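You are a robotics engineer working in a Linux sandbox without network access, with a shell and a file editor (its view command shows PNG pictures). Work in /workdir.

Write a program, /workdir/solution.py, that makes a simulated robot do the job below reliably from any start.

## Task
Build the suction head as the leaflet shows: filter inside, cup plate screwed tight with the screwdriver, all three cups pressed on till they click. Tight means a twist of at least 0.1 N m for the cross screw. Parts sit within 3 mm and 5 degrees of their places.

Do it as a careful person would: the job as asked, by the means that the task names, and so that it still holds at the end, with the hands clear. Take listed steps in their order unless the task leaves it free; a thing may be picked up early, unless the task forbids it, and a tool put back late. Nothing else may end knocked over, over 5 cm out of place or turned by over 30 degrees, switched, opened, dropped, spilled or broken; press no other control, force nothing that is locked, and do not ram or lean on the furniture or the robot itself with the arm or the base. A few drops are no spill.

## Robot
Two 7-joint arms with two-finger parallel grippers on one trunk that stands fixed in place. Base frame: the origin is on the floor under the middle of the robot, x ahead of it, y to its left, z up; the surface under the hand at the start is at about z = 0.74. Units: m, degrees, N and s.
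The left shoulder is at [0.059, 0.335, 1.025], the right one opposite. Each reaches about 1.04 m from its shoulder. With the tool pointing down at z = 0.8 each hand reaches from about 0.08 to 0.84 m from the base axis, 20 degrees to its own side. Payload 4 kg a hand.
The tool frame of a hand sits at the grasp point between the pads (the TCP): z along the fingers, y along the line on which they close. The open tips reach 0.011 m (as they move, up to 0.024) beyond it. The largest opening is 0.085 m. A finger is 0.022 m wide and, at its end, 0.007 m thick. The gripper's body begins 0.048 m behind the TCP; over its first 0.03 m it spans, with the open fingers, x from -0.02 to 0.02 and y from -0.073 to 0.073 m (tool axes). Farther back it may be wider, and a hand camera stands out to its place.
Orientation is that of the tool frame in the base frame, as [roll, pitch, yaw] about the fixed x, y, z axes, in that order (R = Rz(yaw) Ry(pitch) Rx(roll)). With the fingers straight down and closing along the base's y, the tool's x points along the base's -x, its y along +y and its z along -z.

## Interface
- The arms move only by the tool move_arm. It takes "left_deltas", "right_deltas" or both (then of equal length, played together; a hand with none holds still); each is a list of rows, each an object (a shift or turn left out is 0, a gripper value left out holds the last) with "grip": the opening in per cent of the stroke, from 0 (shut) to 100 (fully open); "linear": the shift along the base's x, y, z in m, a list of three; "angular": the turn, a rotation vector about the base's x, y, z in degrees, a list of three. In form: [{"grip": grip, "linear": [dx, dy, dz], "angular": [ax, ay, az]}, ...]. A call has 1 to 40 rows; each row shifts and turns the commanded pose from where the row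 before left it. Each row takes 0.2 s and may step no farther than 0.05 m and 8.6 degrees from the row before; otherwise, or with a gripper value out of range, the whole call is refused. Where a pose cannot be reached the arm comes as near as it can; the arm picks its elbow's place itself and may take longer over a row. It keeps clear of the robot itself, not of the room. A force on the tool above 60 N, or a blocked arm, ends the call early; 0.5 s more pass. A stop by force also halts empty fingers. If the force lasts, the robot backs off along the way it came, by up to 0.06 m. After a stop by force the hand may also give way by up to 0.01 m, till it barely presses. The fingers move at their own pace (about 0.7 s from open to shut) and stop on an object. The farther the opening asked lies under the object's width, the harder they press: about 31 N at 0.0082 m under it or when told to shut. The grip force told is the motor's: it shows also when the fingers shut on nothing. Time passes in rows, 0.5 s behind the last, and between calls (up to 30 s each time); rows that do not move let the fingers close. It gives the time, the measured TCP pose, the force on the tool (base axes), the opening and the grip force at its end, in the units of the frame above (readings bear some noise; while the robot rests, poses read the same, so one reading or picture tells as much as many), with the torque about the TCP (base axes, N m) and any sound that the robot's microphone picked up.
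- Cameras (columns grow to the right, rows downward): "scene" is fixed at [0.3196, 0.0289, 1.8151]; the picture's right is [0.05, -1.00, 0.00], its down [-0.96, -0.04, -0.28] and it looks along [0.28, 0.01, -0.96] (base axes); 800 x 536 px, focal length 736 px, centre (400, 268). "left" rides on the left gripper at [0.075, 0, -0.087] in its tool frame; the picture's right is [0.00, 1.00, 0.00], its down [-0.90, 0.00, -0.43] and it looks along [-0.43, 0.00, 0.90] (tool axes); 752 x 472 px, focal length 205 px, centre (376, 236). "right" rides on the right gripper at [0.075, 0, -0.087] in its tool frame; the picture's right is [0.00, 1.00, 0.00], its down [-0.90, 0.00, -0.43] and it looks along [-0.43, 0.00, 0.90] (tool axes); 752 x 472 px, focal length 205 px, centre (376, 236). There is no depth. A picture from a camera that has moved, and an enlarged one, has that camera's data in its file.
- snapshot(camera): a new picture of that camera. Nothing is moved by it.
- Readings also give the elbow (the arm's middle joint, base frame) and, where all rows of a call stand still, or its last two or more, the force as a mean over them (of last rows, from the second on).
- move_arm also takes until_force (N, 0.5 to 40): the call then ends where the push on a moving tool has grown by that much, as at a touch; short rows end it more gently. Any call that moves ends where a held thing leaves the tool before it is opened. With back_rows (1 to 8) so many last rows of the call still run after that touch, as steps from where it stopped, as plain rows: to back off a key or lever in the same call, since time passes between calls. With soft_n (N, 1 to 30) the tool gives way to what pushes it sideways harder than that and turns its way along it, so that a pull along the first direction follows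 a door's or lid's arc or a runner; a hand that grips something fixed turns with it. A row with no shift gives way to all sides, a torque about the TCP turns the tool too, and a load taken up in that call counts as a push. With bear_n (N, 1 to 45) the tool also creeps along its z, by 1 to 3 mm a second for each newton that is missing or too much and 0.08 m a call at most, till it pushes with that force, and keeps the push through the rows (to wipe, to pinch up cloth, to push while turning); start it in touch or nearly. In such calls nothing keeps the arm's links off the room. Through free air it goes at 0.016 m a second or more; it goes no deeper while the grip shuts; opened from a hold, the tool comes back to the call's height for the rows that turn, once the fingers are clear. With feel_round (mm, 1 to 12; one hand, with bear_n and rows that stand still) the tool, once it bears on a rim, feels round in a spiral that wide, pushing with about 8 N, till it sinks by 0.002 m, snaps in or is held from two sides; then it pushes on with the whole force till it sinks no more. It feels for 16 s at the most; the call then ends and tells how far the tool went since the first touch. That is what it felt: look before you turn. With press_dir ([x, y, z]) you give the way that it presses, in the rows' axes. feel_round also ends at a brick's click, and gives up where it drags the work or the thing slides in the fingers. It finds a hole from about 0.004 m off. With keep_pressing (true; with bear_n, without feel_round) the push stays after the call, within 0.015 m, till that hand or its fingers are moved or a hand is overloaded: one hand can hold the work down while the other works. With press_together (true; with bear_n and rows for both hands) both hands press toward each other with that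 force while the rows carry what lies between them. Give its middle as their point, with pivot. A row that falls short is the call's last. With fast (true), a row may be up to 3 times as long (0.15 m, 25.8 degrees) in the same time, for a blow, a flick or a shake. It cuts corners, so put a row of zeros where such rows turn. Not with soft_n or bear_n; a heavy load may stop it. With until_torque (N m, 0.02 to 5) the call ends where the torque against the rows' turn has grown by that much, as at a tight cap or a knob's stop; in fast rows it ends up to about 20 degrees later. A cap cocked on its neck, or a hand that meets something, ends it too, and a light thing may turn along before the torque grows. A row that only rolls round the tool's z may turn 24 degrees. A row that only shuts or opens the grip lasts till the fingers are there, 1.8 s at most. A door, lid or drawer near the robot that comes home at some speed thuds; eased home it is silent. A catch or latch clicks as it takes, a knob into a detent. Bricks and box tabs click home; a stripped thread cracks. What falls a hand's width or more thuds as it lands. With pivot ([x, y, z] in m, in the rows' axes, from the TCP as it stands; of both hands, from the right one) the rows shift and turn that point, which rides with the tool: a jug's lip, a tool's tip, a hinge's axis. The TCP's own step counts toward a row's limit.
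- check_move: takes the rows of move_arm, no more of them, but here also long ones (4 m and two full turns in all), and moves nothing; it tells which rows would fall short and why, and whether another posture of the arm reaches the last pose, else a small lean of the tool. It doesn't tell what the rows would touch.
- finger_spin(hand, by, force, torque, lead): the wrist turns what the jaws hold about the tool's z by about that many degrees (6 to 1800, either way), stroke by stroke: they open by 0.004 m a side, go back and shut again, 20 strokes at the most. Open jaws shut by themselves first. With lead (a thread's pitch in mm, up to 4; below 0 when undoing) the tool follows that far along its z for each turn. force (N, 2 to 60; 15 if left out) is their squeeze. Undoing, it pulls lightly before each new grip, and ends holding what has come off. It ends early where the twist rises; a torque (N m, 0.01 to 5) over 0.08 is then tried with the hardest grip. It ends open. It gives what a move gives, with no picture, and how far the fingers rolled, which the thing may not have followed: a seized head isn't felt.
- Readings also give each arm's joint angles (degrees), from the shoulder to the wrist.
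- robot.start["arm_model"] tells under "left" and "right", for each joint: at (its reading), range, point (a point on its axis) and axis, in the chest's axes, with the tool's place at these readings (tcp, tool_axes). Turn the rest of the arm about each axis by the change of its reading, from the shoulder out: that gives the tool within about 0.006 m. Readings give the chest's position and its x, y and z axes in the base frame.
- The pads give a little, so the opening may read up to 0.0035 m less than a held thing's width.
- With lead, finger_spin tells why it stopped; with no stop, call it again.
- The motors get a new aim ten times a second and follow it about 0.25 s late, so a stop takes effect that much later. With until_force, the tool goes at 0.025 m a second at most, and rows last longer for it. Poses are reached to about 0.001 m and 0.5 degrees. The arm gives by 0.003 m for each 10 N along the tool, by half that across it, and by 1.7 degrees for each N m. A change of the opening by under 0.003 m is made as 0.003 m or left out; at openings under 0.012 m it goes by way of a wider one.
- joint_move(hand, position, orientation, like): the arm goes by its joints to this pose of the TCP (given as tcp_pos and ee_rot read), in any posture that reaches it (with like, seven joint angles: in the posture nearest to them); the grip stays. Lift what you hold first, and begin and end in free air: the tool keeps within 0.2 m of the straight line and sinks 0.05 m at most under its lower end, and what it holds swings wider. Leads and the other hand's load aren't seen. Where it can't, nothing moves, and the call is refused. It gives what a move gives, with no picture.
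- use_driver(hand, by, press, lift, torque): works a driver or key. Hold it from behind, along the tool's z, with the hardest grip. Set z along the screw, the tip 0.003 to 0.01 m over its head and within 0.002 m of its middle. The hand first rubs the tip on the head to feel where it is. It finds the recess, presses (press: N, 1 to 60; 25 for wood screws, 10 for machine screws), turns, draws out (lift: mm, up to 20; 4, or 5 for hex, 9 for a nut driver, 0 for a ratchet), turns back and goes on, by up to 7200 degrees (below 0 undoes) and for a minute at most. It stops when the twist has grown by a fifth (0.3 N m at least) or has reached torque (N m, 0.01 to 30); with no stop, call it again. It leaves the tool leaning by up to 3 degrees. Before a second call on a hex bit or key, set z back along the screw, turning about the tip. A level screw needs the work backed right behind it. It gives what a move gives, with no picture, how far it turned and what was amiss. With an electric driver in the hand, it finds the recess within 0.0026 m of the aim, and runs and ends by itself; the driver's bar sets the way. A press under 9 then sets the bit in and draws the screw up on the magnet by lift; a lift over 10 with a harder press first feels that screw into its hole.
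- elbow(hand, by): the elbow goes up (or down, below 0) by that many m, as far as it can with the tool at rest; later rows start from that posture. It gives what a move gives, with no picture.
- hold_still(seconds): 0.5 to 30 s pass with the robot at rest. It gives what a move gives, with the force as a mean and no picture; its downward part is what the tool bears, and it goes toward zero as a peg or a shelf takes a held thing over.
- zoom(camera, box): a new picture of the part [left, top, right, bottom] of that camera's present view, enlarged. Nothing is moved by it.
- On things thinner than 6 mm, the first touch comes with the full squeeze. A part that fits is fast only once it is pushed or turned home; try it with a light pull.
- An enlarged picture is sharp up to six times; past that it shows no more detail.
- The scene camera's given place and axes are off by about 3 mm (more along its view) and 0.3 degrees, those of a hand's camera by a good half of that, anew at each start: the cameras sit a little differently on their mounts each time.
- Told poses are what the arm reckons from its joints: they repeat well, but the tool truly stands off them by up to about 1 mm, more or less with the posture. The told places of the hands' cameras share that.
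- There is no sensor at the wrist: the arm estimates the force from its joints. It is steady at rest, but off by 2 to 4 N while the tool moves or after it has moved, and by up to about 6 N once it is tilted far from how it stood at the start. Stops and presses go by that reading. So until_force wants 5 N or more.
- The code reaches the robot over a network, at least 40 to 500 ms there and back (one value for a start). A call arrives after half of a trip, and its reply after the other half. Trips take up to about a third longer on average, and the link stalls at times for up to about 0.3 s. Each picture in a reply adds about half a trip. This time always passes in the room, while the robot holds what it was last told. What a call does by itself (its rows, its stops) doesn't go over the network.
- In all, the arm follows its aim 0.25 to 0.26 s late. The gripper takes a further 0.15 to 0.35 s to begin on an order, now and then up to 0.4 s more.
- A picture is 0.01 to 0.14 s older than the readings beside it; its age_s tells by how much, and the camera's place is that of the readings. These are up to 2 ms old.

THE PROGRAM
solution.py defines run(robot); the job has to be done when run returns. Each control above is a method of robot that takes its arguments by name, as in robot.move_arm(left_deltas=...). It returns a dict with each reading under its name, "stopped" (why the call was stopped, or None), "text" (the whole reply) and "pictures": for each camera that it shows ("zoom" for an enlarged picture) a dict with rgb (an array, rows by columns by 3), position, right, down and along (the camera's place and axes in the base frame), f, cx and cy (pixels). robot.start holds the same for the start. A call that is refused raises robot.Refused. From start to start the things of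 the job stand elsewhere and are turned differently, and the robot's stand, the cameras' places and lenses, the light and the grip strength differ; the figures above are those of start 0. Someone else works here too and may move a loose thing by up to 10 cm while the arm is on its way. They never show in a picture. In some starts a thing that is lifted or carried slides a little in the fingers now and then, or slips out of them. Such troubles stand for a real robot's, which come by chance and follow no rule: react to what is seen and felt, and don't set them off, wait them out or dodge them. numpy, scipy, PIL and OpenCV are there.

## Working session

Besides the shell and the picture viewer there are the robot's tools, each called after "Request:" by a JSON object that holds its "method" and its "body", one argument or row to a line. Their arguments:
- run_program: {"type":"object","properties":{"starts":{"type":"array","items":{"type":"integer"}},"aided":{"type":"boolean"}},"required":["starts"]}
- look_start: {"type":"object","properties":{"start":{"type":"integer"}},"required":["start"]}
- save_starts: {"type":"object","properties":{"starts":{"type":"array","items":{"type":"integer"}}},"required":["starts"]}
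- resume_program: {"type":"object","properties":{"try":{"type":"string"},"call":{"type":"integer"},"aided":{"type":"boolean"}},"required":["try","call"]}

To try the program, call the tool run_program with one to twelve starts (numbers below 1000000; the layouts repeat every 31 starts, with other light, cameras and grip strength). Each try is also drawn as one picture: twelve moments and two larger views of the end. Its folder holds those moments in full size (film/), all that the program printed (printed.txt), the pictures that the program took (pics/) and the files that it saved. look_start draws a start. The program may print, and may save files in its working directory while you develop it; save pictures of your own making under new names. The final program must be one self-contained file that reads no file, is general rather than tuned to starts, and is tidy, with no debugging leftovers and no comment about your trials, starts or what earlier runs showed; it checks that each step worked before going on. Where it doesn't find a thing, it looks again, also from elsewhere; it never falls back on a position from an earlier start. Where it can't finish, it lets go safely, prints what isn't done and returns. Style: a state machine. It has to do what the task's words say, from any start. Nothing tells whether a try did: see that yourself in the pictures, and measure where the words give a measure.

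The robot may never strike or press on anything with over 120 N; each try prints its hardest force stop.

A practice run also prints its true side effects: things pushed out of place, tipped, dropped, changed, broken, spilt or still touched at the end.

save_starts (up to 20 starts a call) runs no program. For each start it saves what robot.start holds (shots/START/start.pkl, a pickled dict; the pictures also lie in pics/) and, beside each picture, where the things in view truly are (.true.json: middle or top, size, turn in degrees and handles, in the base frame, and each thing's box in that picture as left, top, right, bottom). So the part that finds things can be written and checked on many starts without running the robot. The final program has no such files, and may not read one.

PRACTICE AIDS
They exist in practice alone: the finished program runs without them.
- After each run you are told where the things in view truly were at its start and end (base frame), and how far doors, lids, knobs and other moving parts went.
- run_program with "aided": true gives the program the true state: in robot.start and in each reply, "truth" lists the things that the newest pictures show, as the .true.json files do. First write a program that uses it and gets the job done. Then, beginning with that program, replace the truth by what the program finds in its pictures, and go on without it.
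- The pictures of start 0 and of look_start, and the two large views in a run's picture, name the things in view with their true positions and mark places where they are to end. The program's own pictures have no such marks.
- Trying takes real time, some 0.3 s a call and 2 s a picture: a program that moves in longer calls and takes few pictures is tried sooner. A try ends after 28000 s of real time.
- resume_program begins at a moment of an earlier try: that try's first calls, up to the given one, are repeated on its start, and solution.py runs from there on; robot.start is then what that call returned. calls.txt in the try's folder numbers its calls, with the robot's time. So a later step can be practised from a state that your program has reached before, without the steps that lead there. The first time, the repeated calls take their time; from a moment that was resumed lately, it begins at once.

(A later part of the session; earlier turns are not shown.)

View /workdir/v/m0.png

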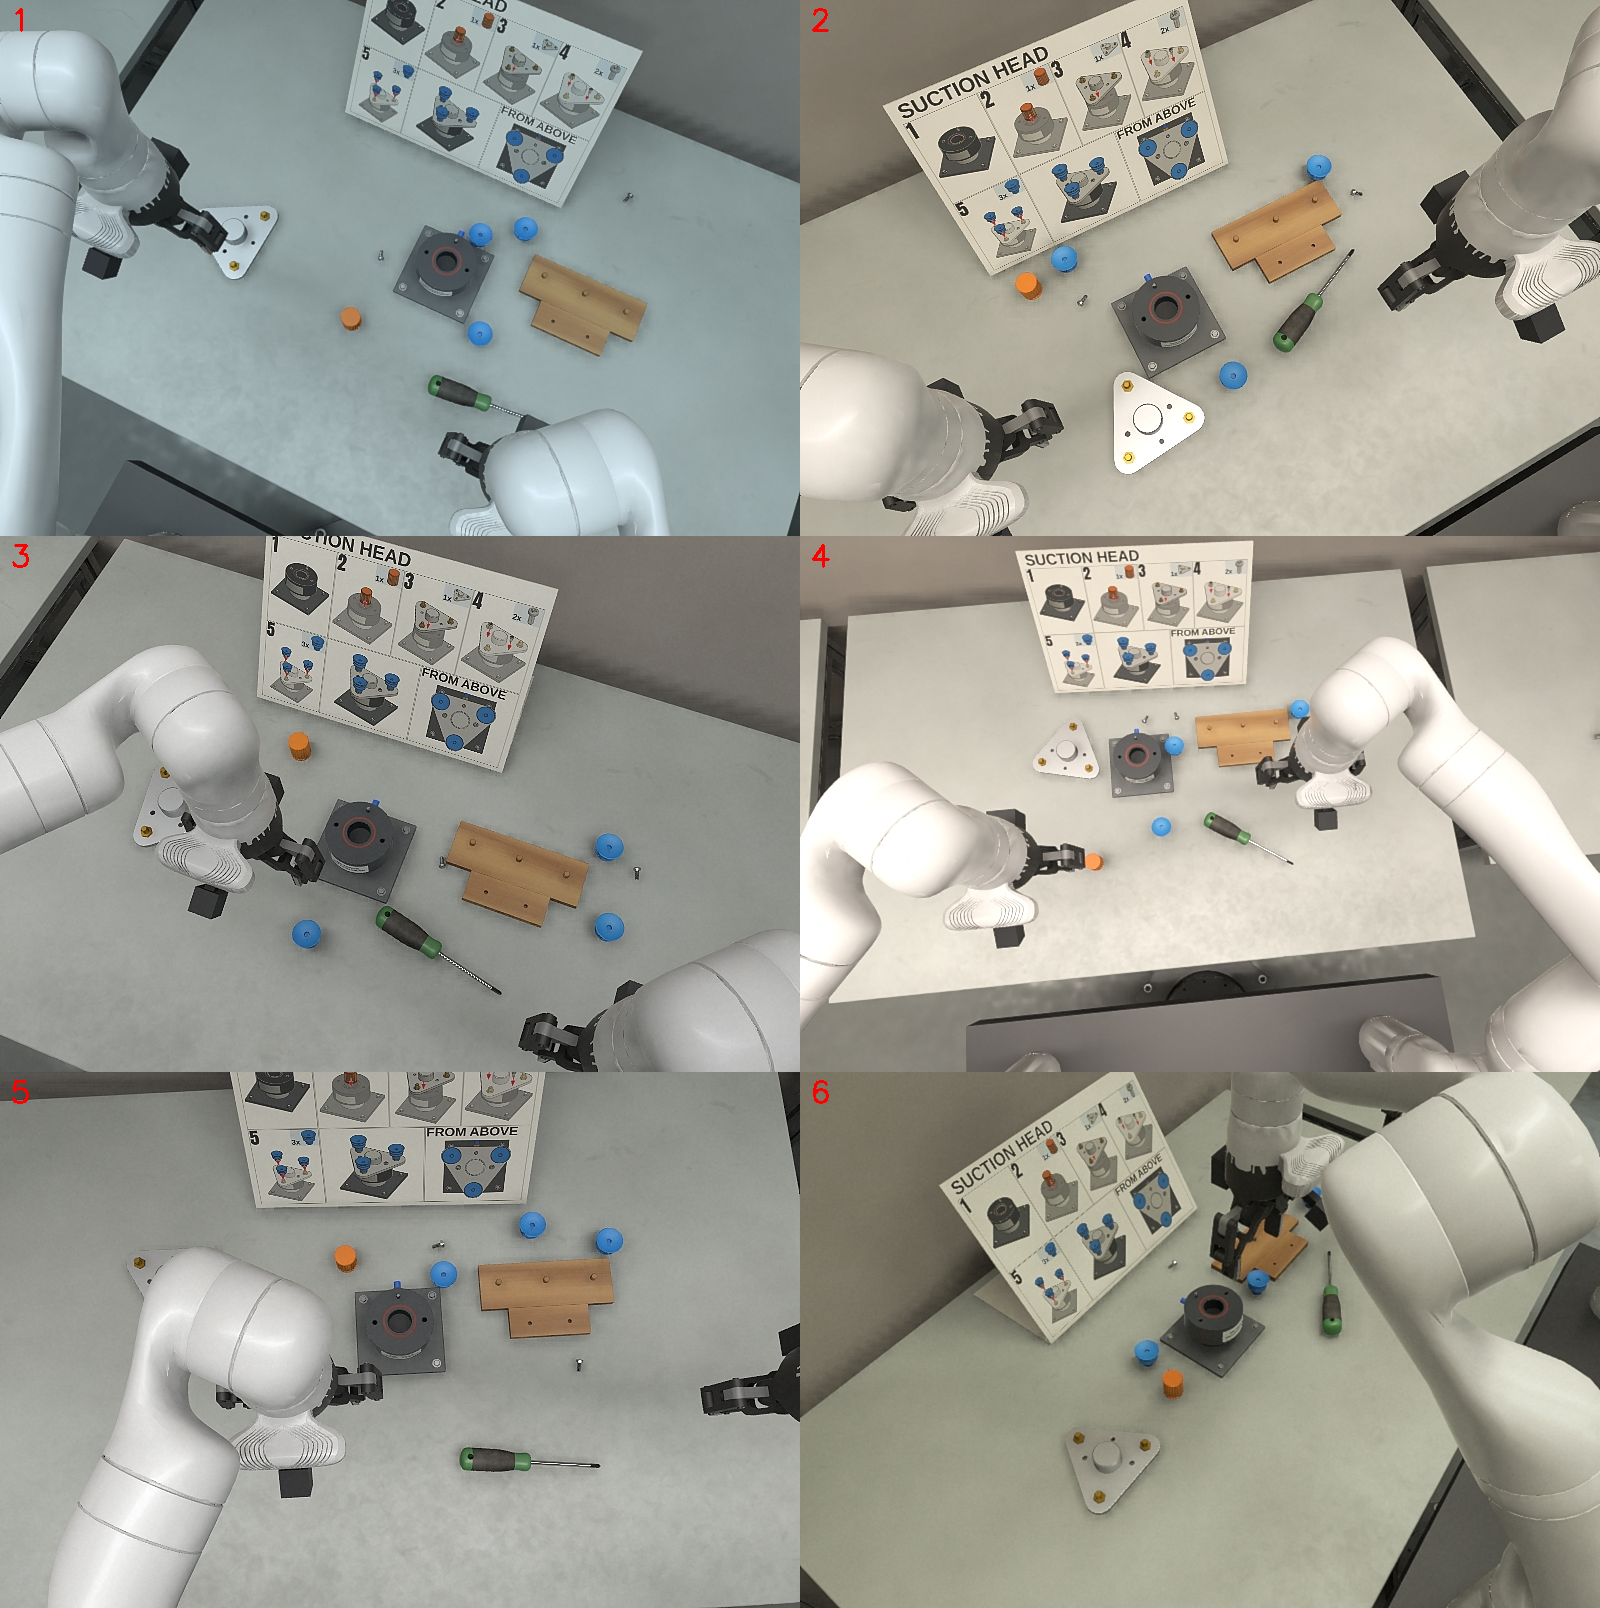

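View /workdir/v/m1.png

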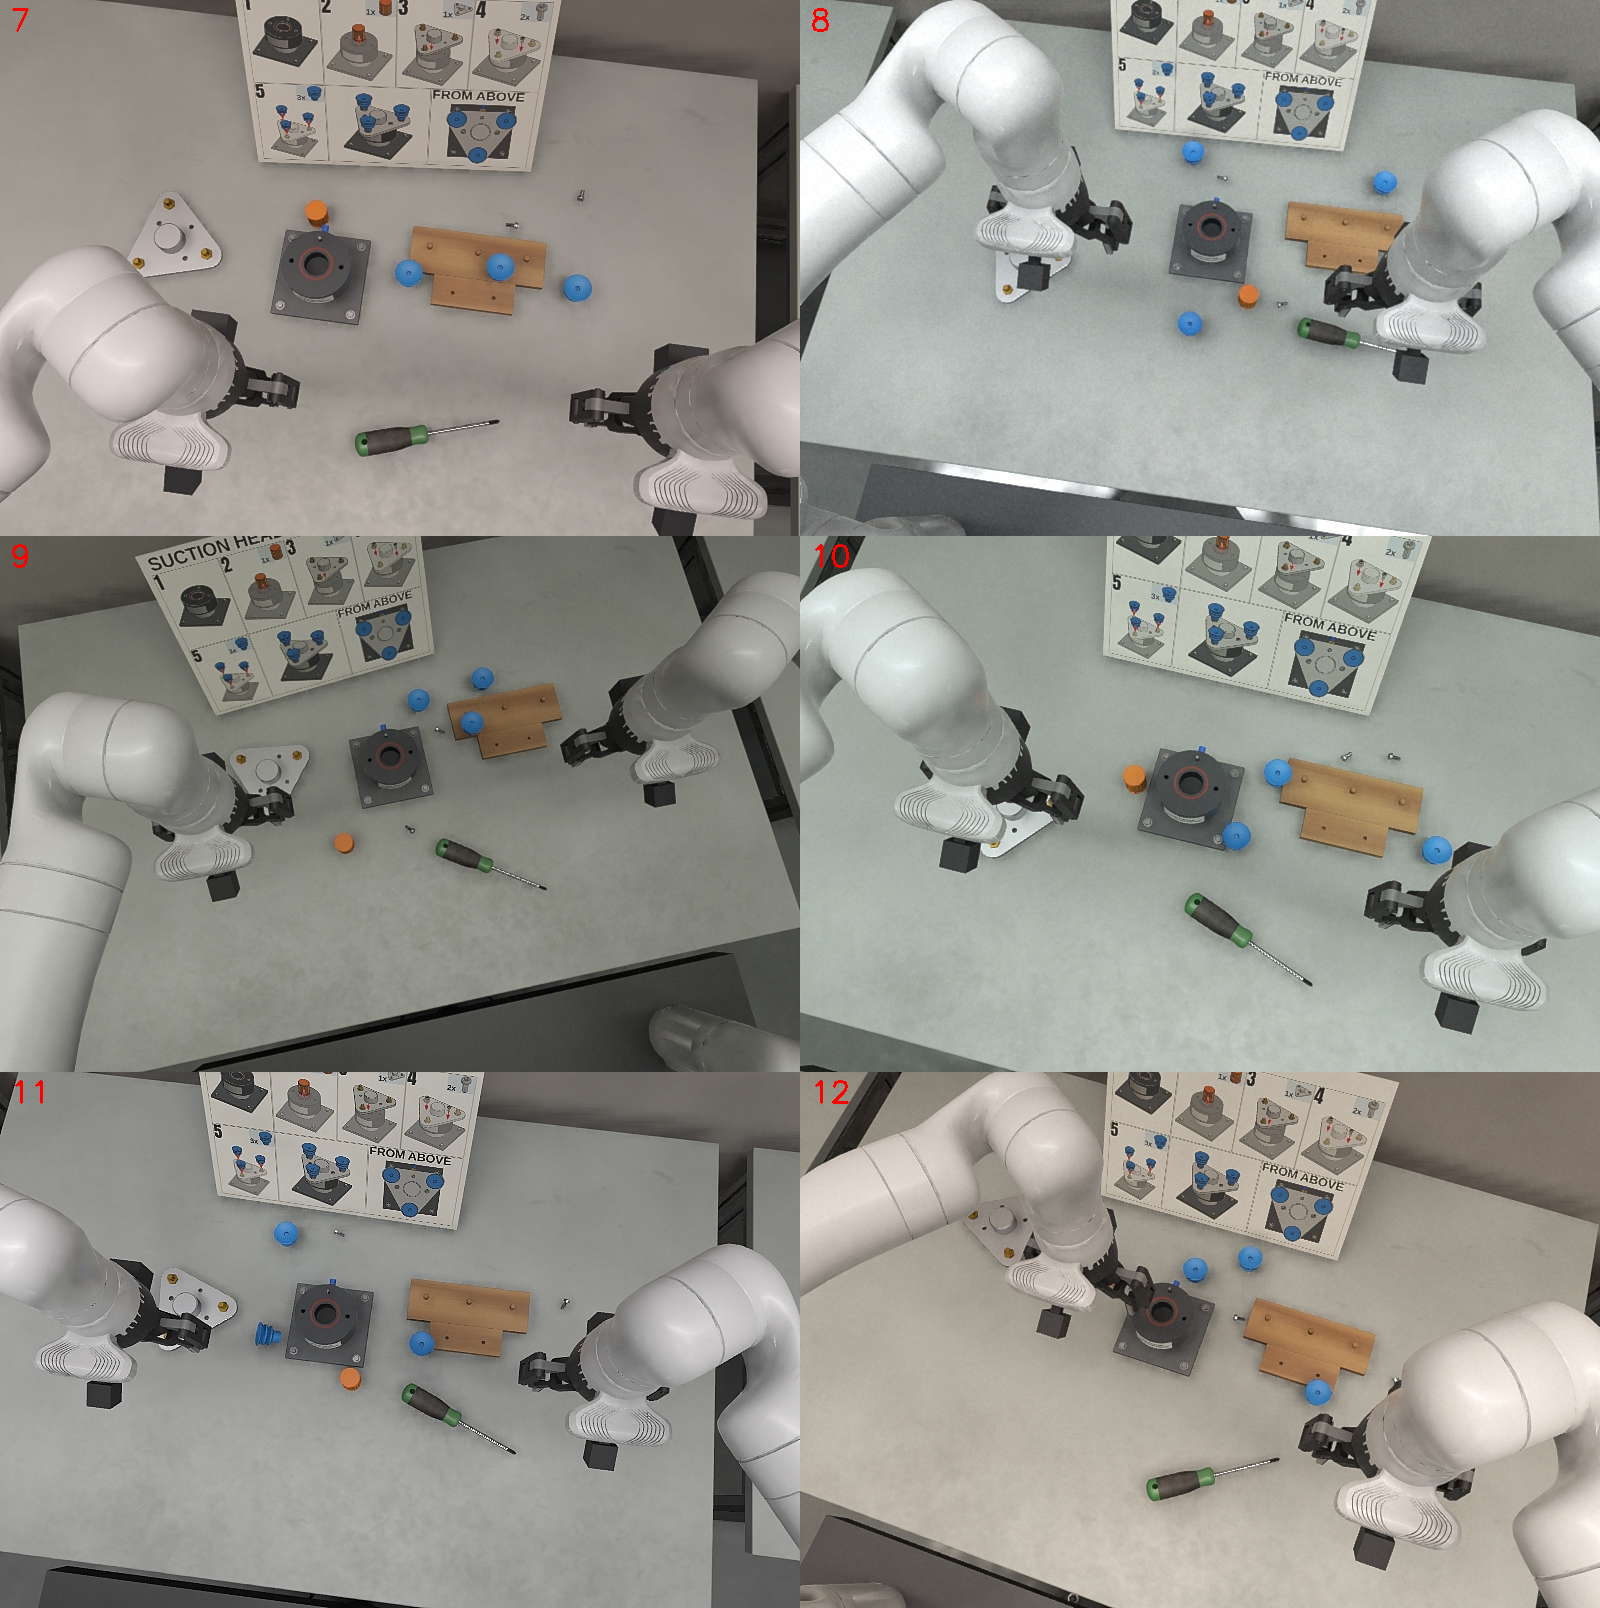

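View /workdir/v/m2.png

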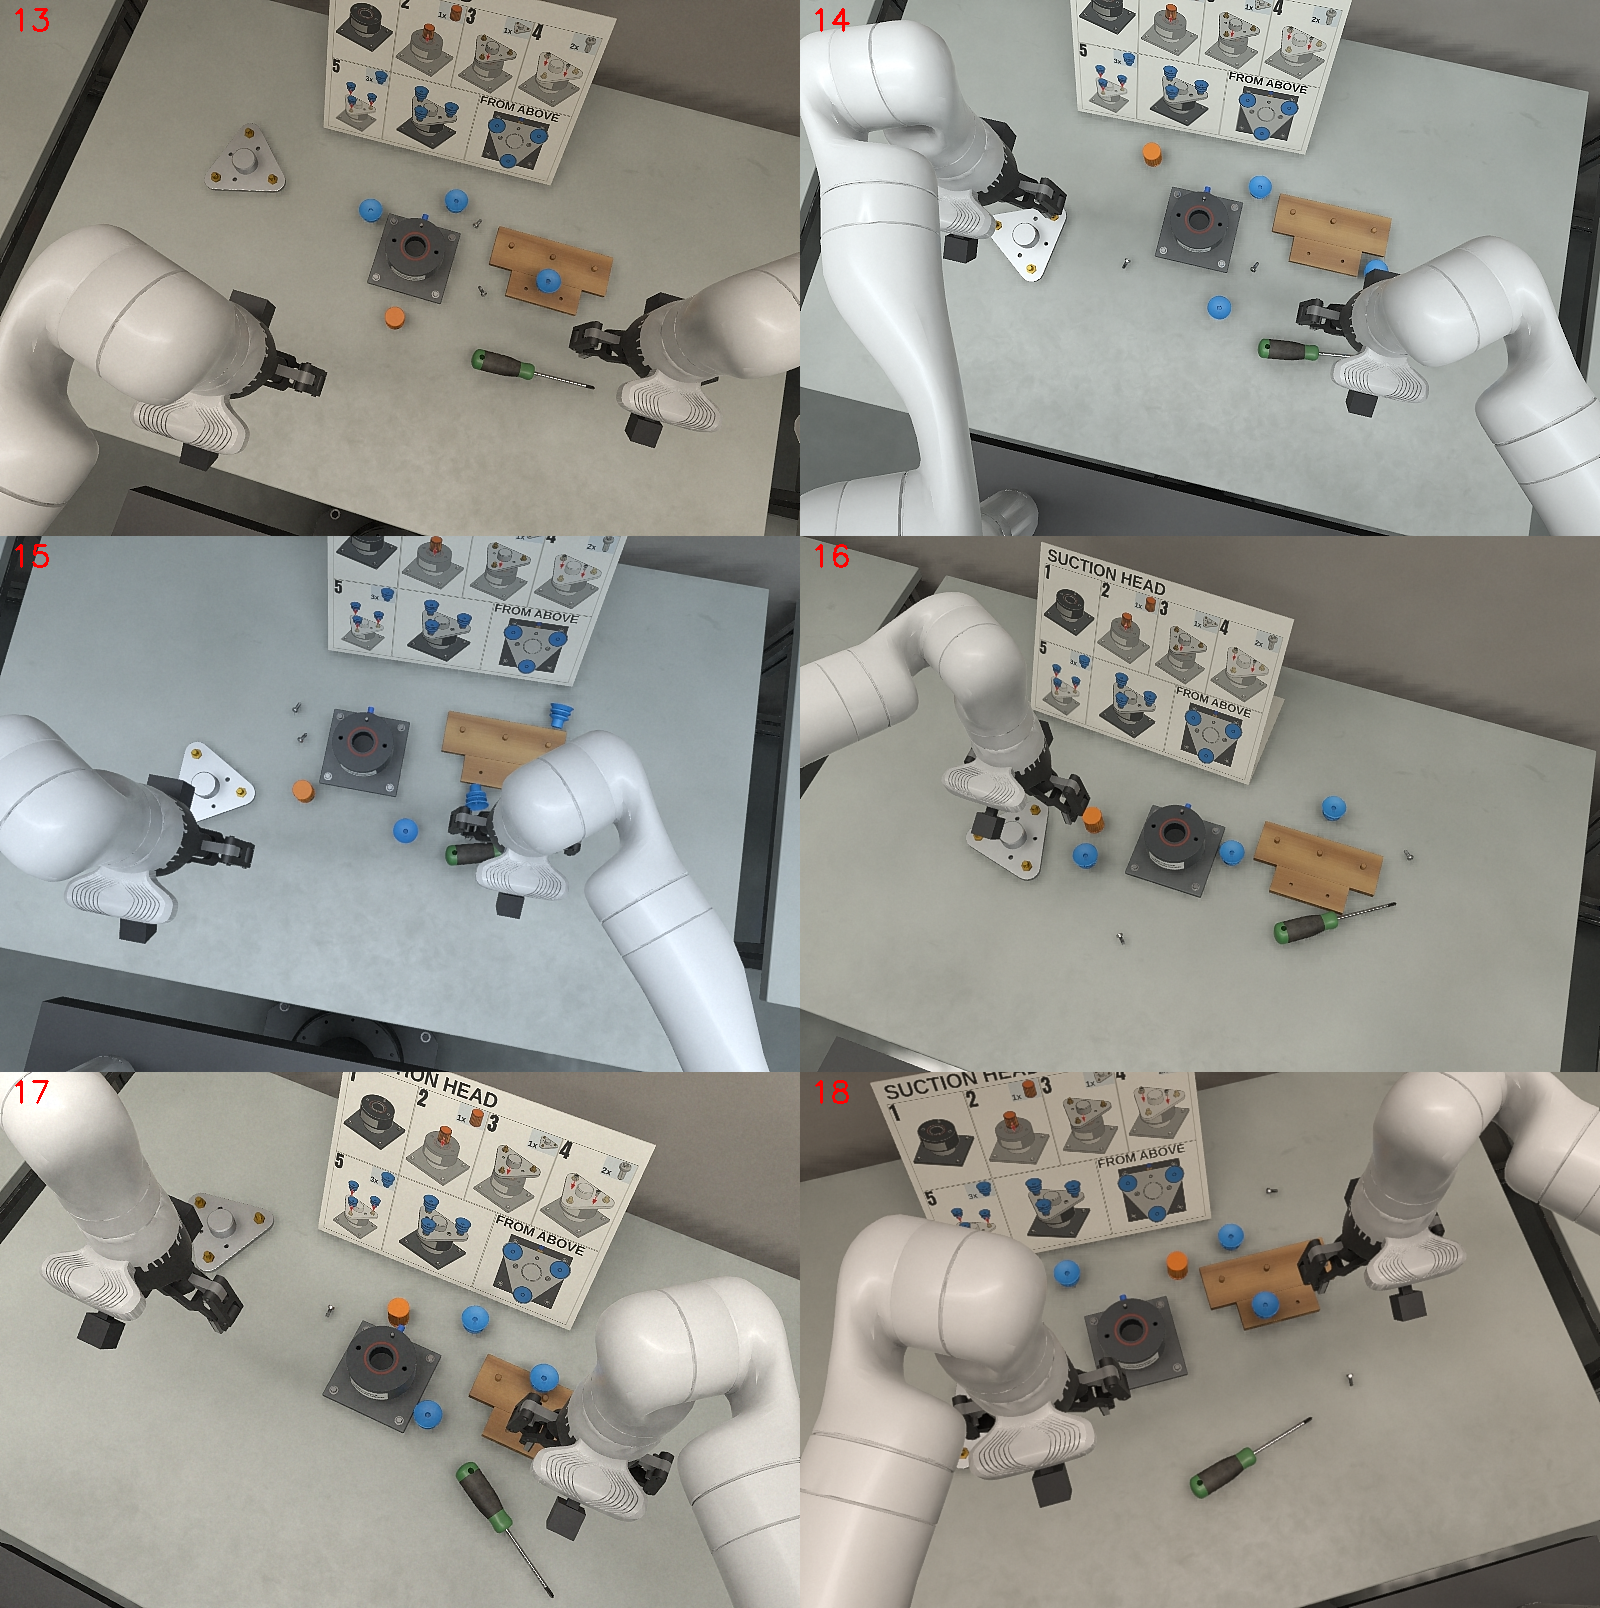

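```bash
cd /workdir; python3 -c "
import pickle,numpy as np
np.set_printoptions(precision=3,suppress=True,linewidth=200)
for i in range(21):
    d=pickle.load(open(f'shots/{i}/start.pkl','rb'))
    p=d['pictures']
    print(i,d['left_tcp_pos'],d['left_ee_rot'],d['right_tcp_pos'],d['right_ee_rot'],d['chest position'],p['scene']['position'],p['scene']['f'],p['scene']['rgb'].shape,p['left']['f'],p['left']['rgb'].shape)
"
```

```text
0 [0.4973, 0.2189, 1.0433] [-180.0, 0.0, -180.0] [0.4967, -0.2199, 1.0199] [179.9, 0.1, -180.0] [-0.0001, -0.0, 1.0247] [0.32  0.029 1.815] 736.3 (536, 800, 3) 204.7 (472, 752, 3)
1 [0.4645, 0.4215, 1.0998] [180.0, 0.1, 180.0] [0.3752, -0.0318, 1.08] [-180.0, 0.0, 179.9] [-0.0, -0.0, 1.0248] [0.332 0.066 1.844] 682.5 (536, 800, 3) 204.7 (472, 752, 3)
2 [0.4709, 0.2708, 1.0697] [180.0, 0.0, -180.0] [0.4229, -0.183, 1.096] [179.9, 0.0, 180.0] [-0.0, 0.0, 1.0248] [0.344 0.12  1.709] 655.0 (536, 800, 3) 204.7 (472, 752, 3)
3 [0.5101, 0.1875, 1.0151] [180.0, 0.0, 180.0] [0.4169, -0.1943, 1.0887] [179.9, 0.0, -179.9] [-0.0, -0.0, 1.0247] [ 0.306 -0.049  1.779] 736.3 (536, 800, 3) 204.7 (472, 752, 3)
4 [0.4108, 0.2064, 1.1173] [180.0, 0.0, -180.0] [0.514, -0.1766, 1.0462] [180.0, 0.0, -180.0] [0.0002, -0.0001, 1.0247] [ 0.334 -0.003  1.791] 513.3 (536, 800, 3) 204.7 (472, 752, 3)
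5 [0.4613, 0.288, 1.1097] [-180.0, 0.0, -179.9] [0.4313, -0.1585, 1.0988] [-179.8, 0.1, -179.8] [0.0002, -0.0001, 1.0249] [0.367 0.202 1.827] 736.3 (536, 800, 3) 204.7 (472, 752, 3)
6 [0.5075, 0.1939, 1.0413] [-180.0, 0.0, -179.9] [0.4971, -0.2209, 1.0153] [-179.9, 0.2, -180.0] [-0.0, -0.0001, 1.0248] [0.238 0.668 1.568] 612.8 (536, 800, 3) 204.7 (472, 752, 3)
7 [0.4456, 0.1139, 1.0673] [180.0, 0.0, -180.0] [0.4661, -0.2798, 1.0928] [179.9, 0.1, 180.0] [-0.0, 0.0, 1.0247] [ 0.392 -0.066  1.801] 736.3 (536, 800, 3) 204.7 (472, 752, 3)
8 [0.4397, 0.1342, 1.1064] [180.0, -0.1, 180.0] [0.4008, -0.2246, 1.1117] [180.0, 0.1, -179.9] [-0.0001, 0.0001, 1.0248] [ 0.181 -0.053  1.803] 658.7 (536, 800, 3) 204.7 (472, 752, 3)
9 [0.4829, 0.248, 1.0558] [-180.0, -0.1, 180.0] [0.4904, -0.2346, 1.0136] [180.0, 0.1, 180.0] [-0.0001, 0.0001, 1.0247] [0.331 0.079 1.741] 572.6 (536, 800, 3) 204.7 (472, 752, 3)
10 [0.5113, 0.1852, 1.0407] [180.0, 0.1, -179.9] [0.4854, -0.2447, 1.0503] [180.0, 0.1, 180.0] [0.0001, 0.0002, 1.0249] [ 0.343 -0.049  1.749] 716.9 (536, 800, 3) 204.7 (472, 752, 3)
11 [0.485, 0.2464, 1.0513] [180.0, -0.1, 179.9] [0.4856, -0.2447, 1.0665] [180.0, 0.0, -180.0] [-0.0, -0.0001, 1.0248] [ 0.345 -0.06   1.801] 657.3 (536, 800, 3) 204.7 (472, 752, 3)
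12 [0.5261, 0.1355, 1.0142] [180.0, -0.1, 179.8] [0.4095, -0.2098, 1.1036] [180.0, 0.1, 180.0] [-0.0, -0.0001, 1.0248] [ 0.264 -0.088  1.762] 670.7 (536, 800, 3) 204.7 (472, 752, 3)
13 [0.3925, 0.2394, 1.1124] [-180.0, 0.0, -180.0] [0.5236, -0.1458, 1.0298] [-180.0, 0.1, 180.0] [0.0001, 0.0001, 1.0247] [0.374 0.082 1.748] 605.5 (536, 800, 3) 204.7 (472, 752, 3)
14 [0.5073, 0.3504, 1.0757] [-180.0, 0.0, -179.9] [0.4513, -0.085, 1.0465] [179.9, 0.0, -179.9] [-0.0, 0.0, 1.0249] [0.357 0.08  1.784] 605.0 (536, 800, 3) 204.7 (472, 752, 3)
15 [0.4291, 0.1651, 1.1111] [-179.9, 0.0, 180.0] [0.5138, -0.1768, 1.0173] [-180.0, 0.0, -180.0] [-0.0001, -0.0001, 1.0248] [ 0.402 -0.064  1.812] 659.7 (536, 800, 3) 204.7 (472, 752, 3)
16 [0.4921, 0.2299, 1.029] [180.0, 0.0, -179.9] [0.3322, -0.5472, 1.0527] [-180.0, 0.0, -179.9] [0.0001, 0.0001, 1.0248] [ 0.164 -0.1    1.865] 736.3 (536, 800, 3) 204.7 (472, 752, 3)
17 [0.4818, 0.2513, 1.069] [-180.0, 0.0, 180.0] [0.5159, -0.172, 1.0315] [180.0, 0.0, 180.0] [-0.0002, -0.0001, 1.0249] [ 0.29  -0.088  1.754] 736.3 (536, 800, 3) 204.7 (472, 752, 3)
18 [0.4248, 0.1761, 1.1187] [180.0, 0.0, 180.0] [0.5151, -0.1725, 1.044] [180.0, 0.0, 180.0] [-0.0, -0.0001, 1.0251] [0.238 0.085 1.801] 736.3 (536, 800, 3) 204.7 (472, 752, 3)
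19 [0.4418, 0.3163, 1.1082] [180.0, 0.1, -179.9] [0.4536, -0.072, 1.1119] [179.9, -0.1, 180.0] [0.0, -0.0001, 1.0247] [0.265 0.154 1.746] 723.4 (536, 800, 3) 204.7 (472, 752, 3)
20 [0.4708, 0.2708, 1.0585] [180.0, -0.1, -180.0] [0.4468, -0.1088, 1.0767] [180.0, 0.0, -180.0] [0.0001, -0.0001, 1.0249] [ 0.296 -0.034  1.768] 666.4 (536, 800, 3) 204.7 (472, 752, 3)
```

```bash
cd /workdir; cat > solution.py <<'EOF'
import numpy as np, os, sys, time
def run(robot):
    print(os.getcwd(), sys.version, os.listdir('.'))
    print([a for a in dir(robot) if not a.startswith('_')])
    print(robot.start.keys())
    print(robot.start.get('truth'))
    t0=time.time()
    r=robot.move_arm(left_deltas=[{"linear":[-0.02,0.03,0.01]}]*6,right_deltas=[{"linear":[-0.02,-0.03,0.01]}]*6)
    print(time.time()-t0, r['text'], r.keys(), r.get('pictures',{}).keys())
    for box in ([240,0,410,114],[400,0,570,114],[250,75,420,189],[400,80,560,187],[305,240,440,340],[50,230,184,320]):
        t0=time.time()
        r=robot.zoom(camera='scene',box=box)
        p=r['pictures']['zoom']
        print(time.time()-t0, r['text'], {k:(v if k!='rgb' else v.shape) for k,v in p.items()})
    r=robot.snapshot(camera='scene')
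    print(r.keys(), r['text'])
EOF
```

```text
(no output)
```

Request:
{"method": "run_program", "body": {
  "starts": [0],
  "aided": true
}}

```text
start 0: the program ran to its end; ended at 3 s after 8 calls; force stops 0; side effects: none; picture: runs/003_start0/film.png
truly, at the start (base frame, m): air filter middle [0.667, 0.181, 0.759], turned -29.0 degrees; cup plate middle [0.606, 0.457, 0.755], turned -56.0 degrees; cross screw middle [0.722, -0.047, 0.744], turned -29.0 degrees; cross screw middle [0.665, -0.007, 0.744], turned 11.0 degrees; suction cup middle [0.644, -0.278, 0.758], turned 31.0 degrees; suction cup middle [0.727, 0.158, 0.758], turned 92.0 degrees; suction cup middle [0.705, -0.194, 0.758], turned -172.0 degrees; cross screwdriver middle [0.551, -0.128, 0.755], turned -81.0 degrees
truly, at the end (base frame, m): air filter middle [0.667, 0.181, 0.759], turned -29.0 degrees; cup plate middle [0.606, 0.457, 0.755], turned -56.0 degrees; cross screw middle [0.722, -0.047, 0.744], turned -29.0 degrees; cross screw middle [0.665, -0.007, 0.744], turned 11.0 degrees; suction cup middle [0.644, -0.278, 0.758], turned 31.0 degrees; suction cup middle [0.727, 0.158, 0.758], turned 92.0 degrees; suction cup middle [0.705, -0.194, 0.758], turned -172.0 degrees
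, 1.0]] dict_keys(['stopped', 'text', 't', 'left_tcp_pos', 'left_ee_rot', 'left_wrist_force', 'left_torque', 'left_opening', 'left_gripper_force', 'left_joint angles', 'left_elbow', 'right_tcp_pos', 'right_ee_rot', 'right_wrist_force', 'right_torque', 'right_opening', 'right_gripper_force', 'right_joint angles', 'right_elbow', "left joints allow a turn about the tool's z of", "right joints allow a turn about the tool's z of", 'chest position', 'chest axes', 'truth', 'pictures']) dict_keys([])
0.44945693016052246 4.70 times; it has an f, cx and cy of its own {'position': array([0.3196, 0.0289, 1.8151]), 'right': array([ 0.0461, -0.9989,  0.    ]), 'down': array([-0.9584, -0.0442, -0.282 ]), 'along': array([ 0.2817,  0.013 , -0.9594]), 'f': 3462.0, 'cx': 752.6, 'cy': 1260.1, 'age_s': 0.075, 'rgb': (536, 800, 3)}
0.35788726806640625 4.70 times; it has an f, cx and cy of its own {'position': array([0.3196, 0.0289, 1.8151]), 'right': array([ 0.0461, -0.9989,  0.    ]), 'down': array([-0.9584, -0.0442, -0.282 ]), 'along': array([ 0.2817,  0.013 , -0.9594]), 'f': 3462.0, 'cx': 0.4, 'cy': 1260.1, 'age_s': 0.091, 'rgb': (536, 800, 3)}
0.3465707302093506 4.70 times; it has an f, cx and cy of its own {'position': array([0.3196, 0.0289, 1.8151]), 'right': array([ 0.0461, -0.9989,  0.    ]), 'down': array([-0.9584, -0.0442, -0.282 ]), 'along': array([ 0.2817,  0.013 , -0.9594]), 'f': 3462.0, 'cx': 705.6, 'cy': 907.4, 'age_s': 0.075, 'rgb': (536, 800, 3)}
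0.3305628299713135 5.00 times; it has an f, cx and cy of its own {'position': array([0.3196, 0.0289, 1.8151]), 'right': array([ 0.0461, -0.9989,  0.    ]), 'down': array([-0.9584, -0.0442, -0.282 ]), 'along': array([ 0.2817,  0.013 , -0.9594]), 'f': 3681.6, 'cx': 0.0, 'cy': 940.5, 'age_s': 0.081, 'rgb': (536, 800, 3)}
0.34296107292175293 5.36 times; it has an f, cx and cy of its own {'position': array([0.3196, 0.0289, 1.8151]), 'right': array([ 0.0461, -0.9989,  0.    ]), 'down': array([-0.9584, -0.0442, -0.282 ]), 'along': array([ 0.2817,  0.013 , -0.9594]), 'f': 3946.7, 'cx': 547.4, 'cy': 150.1, 'age_s': 0.098, 'rgb': (536, 800, 3)}
0.34618711471557617 5.96 times; it has an f, cx and cy of its own {'position': array([0.3196, 0.0289, 1.8151]), 'right': array([ 0.0461, -0.9989,  0.    ]), 'down': array([-0.9584, -0.0442, -0.282 ]), 'along': array([ 0.2817,  0.013 , -0.9594]), 'f': 4385.2, 'cx': 2085.4, 'cy': 226.3, 'age_s': 0.081, 'rgb': (536, 800, 3)}
dict_keys(['stopped', 'text', 'taken', 'truth', 'pictures']) taken
```

```bash
cd /workdir; ls -R runs/003_start0; cat runs/003_start0/calls.txt; head -c 5000 runs/003_start0/printed.txt
```

```text
runs/003_start0:
calls.txt
film
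film.png
pics
printed.txt
solution.py

runs/003_start0/film:
00_0s.png
01_0s.png
02_0s.png
03_3s.png
04_3s.png
05_3s.png
06_3s.png
07_3s.png
08_3s.png
09_3s.png
10_3s.png
11_3s.png

runs/003_start0/pics:
000_left.json
000_left.png
000_right.json
000_right.png
000_scene.json
000_scene.png
002_zoom.json
002_zoom.png
003_zoom.json
003_zoom.png
004_zoom.json
004_zoom.png
005_zoom.json
005_zoom.png
006_zoom.json
006_zoom.png
007_zoom.json
007_zoom.png
008_scene.json
008_scene.png
1 2.2 s move_arm
2 2.3 s zoom
3 2.4 s zoom
4 2.6 s zoom
5 2.7 s zoom
6 2.9 s zoom
7 3.0 s zoom
8 3.2 s snapshot
/workdir/runs/003_start0 3.13.15 (main, Aug  5 2026, 12:25:43) [GCC 15.3.0] ['.link', 'solution.py', 'printed.txt', 'pics']
['Refused', 'start']
dict_keys(['stopped', 'text', 't', 'left_tcp_pos', 'left_ee_rot', 'left_wrist_force', 'left_torque', 'left_opening', 'left_gripper_force', 'left_joint angles', 'left_elbow', 'right_tcp_pos', 'right_ee_rot', 'right_wrist_force', 'right_torque', 'right_opening', 'right_gripper_force', 'right_joint angles', 'right_elbow', 'chest position', 'chest axes', 'truth', 'pictures', 'arm_model'])
[{'name': 'air filter', 'centre': [0.667, 0.181, 0.759], 'size': [0.032, 0.032, 0.038], 'yaw': -29.0, 'tilt': 0, 'foot_top_z': [0.74, 0.778]}, {'name': 'cup plate', 'centre': [0.606, 0.457, 0.755], 'size': [0.143, 0.13, 0.03], 'yaw': -56.0, 'tilt': 0, 'foot_top_z': [0.74, 0.77]}, {'name': 'cross screw', 'centre': [0.722, -0.047, 0.744], 'size': [0.011, 0.011, 0.018], 'yaw': -29.0, 'tilt': 78, 'foot_top_z': [0.736, 0.753]}, {'name': 'cross screw', 'centre': [0.665, -0.007, 0.744], 'size': [0.011, 0.011, 0.018], 'yaw': 11.0, 'tilt': 78, 'foot_top_z': [0.736, 0.753]}, {'name': 'suction cup', 'centre': [0.644, -0.278, 0.758], 'size': [0.04, 0.038, 0.036], 'yaw': 31.0, 'tilt':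 0, 'foot_top_z': [0.74, 0.776]}, {'name': 'suction cup', 'centre': [0.727, 0.158, 0.758], 'size': [0.04, 0.038, 0.036], 'yaw': 92.0, 'tilt': 0, 'foot_top_z': [0.74, 0.776]}, {'name': 'suction cup', 'centre': [0.705, -0.194, 0.758], 'size': [0.04, 0.038, 0.036], 'yaw': -172.0, 'tilt': 0, 'foot_top_z': [0.74, 0.776]}, {'name': 'cross screwdriver', 'centre': [0.551, -0.128, 0.755], 'size': [0.204, 0.034, 0.031], 'yaw': -81.0, 'tilt': 0, 'foot_top_z': [0.74, 0.771], 'handles': [[0.542, -0.073, 0.755]]}]
0.5559186935424805 t: 2.2
left_tcp_pos: [0.3771, 0.399, 1.1033]
left_ee_rot: [-179.8, 0.2, 180.0]
left_wrist_force: [0.1, 0.3, 0.1]
left_torque: [0.01, 0.08, 0.09]
left_opening: 0.0851
left_gripper_force: 0.0
left_joint angles: [-81.3, 14.8, -85.0, 92.9, 14.6, 85.8, 175.4]
left_elbow: [0.064, 0.4319, 1.433]
right_tcp_pos: [0.3765, -0.3996, 1.0802]
right_ee_rot: [179.9, 0.2, -179.9]
right_wrist_force: [0.5, -0.6, -1.2]
right_torque: [0.16, 0.04, 0.1]
right_opening: 0.0851
right_gripper_force: 0.1
right_joint angles: [-80.5, 14.9, -83.3, 96.7, 14.8, 81.6, 175.4]
right_elbow: [0.0661, -0.4322, 1.4331]
left joints allow a turn about the tool's z of: [50.0, -360.0]
right joints allow a turn about the tool's z of: [360.0, -50.0]
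chest position: [-0.0002, -0.0, 1.0247]
chest axes: [[1.0, 0.0, 0.0], [0.0, 1.0, 0.0], [0.0, 0.0, 1.0]] dict_keys(['stopped', 'text', 't', 'left_tcp_pos', 'left_ee_rot', 'left_wrist_force', 'left_torque', 'left_opening', 'left_gripper_force', 'left_joint angles', 'left_elbow', 'right_tcp_pos', 'right_ee_rot', 'right_wrist_force', 'right_torque', 'right_opening', 'right_gripper_force', 'right_joint angles', 'right_elbow', "left joints allow a turn about the tool's z of", "right joints allow a turn about the tool's z of", 'chest position', 'chest axes', 'truth', 'pictures']) dict_keys([])
0.44945693016052246 4.70 times; it has an f, cx and cy of its own {'position': array([0.3196, 0.0289, 1.8151]), 'right': array([ 0.0461, -0.9989,  0.    ]), 'down': array([-0.9584, -0.0442, -0.282 ]), 'along': array([ 0.2817,  0.013 , -0.9594]), 'f': 3462.0, 'cx': 752.6, 'cy': 1260.1, 'age_s': 0.075, 'rgb': (536, 800, 3)}
0.35788726806640625 4.70 times; it has an f, cx and cy of its own {'position': array([0.3196, 0.0289, 1.8151]), 'right': array([ 0.0461, -0.9989,  0.    ]), 'down': array([-0.9584, -0.0442, -0.282 ]), 'along': array([ 0.2817,  0.013 , -0.9594]), 'f': 3462.0, 'cx': 0.4, 'cy': 1260.1, 'age_s': 0.091, 'rgb': (536, 800, 3)}
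0.3465707302093506 4.70 times; it has an f, cx and cy of its own {'position': array([0.3196, 0.0289, 1.8151]), 'right': array([ 0.0461, -0.9989,  0.    ]), 'down': array([-0.9584, -0.0442, -0.282 ]), 'along': array([ 0.2817,  0.013 , -0.9594]), 'f': 3462.0, 'cx': 705.6, 'cy': 907.4, 'age_s': 0.075, 'rgb': (536, 800, 3)}
0.3305628299713135 5.00 times; it has an f, cx and cy of its own {'position': array([0.3196, 0.0289, 1.8151]), 'right': array([ 0.0461, -0.9989,  0.    ]), 'down': array([-0.9584, -0.0442, -0.282 ]), 'along': array([ 0.2817,  0.013 , -0.9594]), 'f': 3681.6, 'cx': 0.0, 'cy': 940.5, 'age_s': 0.081, 'rgb': (536, 800, 3)}
0.34296107292175293 5.36 times; it has an f, cx and cy of its own {'position': array([0.3196, 0.0289, 1.8151]), 'right': array([ 0.0461, -0.9989,  0.    ]), 'down': array([-0.9584, -0.0442, -0.282 ]), 'along': array([ 0.2817,  0.013 , -0.9594]), 'f': 3946.7, 'cx': 547.4, 'cy': 150.1, 'age_s': 0.098, 'rgb': (536, 800, 3)}
0.34618711471557617 5.96 times; it has an f, cx and cy of its own {'position': array([0.3196, 0.0289, 1.8151]), 'right': array([ 0.0461, -0.9989,  0.    ]), 'down': array([-0.9584, -0.0442, -0.282 ]), 'along': array([ 0.2817,  0.013 , -0.9594]), 'f': 4385.2, 'cx': 2085.4, 'cy': 226.3, 'age_s': 0.081, 'rgb': (536, 800, 3)}
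dict_keys(['stopped
```

```bash
cd /workdir; cat > mont.py <<'EOF'
import sys,cv2,numpy as np,os
def mont(files,out,cols=2,w=800):
    ims=[]
    for f in files:
        im=cv2.imread(f) if isinstance(f,str) else f
        s=w/im.shape[1]
        if s!=1: im=cv2.resize(im,None,fx=s,fy=s,interpolation=cv2.INTER_AREA if s<1 else cv2.INTER_CUBIC)
        if isinstance(f,str): cv2.putText(im,os.path.basename(f)[:-4],(5,20),0,0.6,(0,0,255),2)
        ims.append(im)
    h=max(i.shape[0] for i in ims)
    ims=[np.pad(i,((0,h-i.shape[0]),(0,max(0,w-i.shape[1])),(0,0)))[:,:w] for i in ims]
    while len(ims)%cols: ims.append(np.zeros_like(ims[0]))
    cv2.imwrite(out,np.vstack([np.hstack(ims[j:j+cols]) for j in range(0,len(ims),cols)]))
if __name__=='__main__':
    mont(sys.argv[4:],sys.argv[1],int(sys.argv[2]),int(sys.argv[3]))
EOF
python3 mont.py v/a.png 2 800 runs/003_start0/pics/00[2-7]_zoom.png
```

```text
(no output)
```

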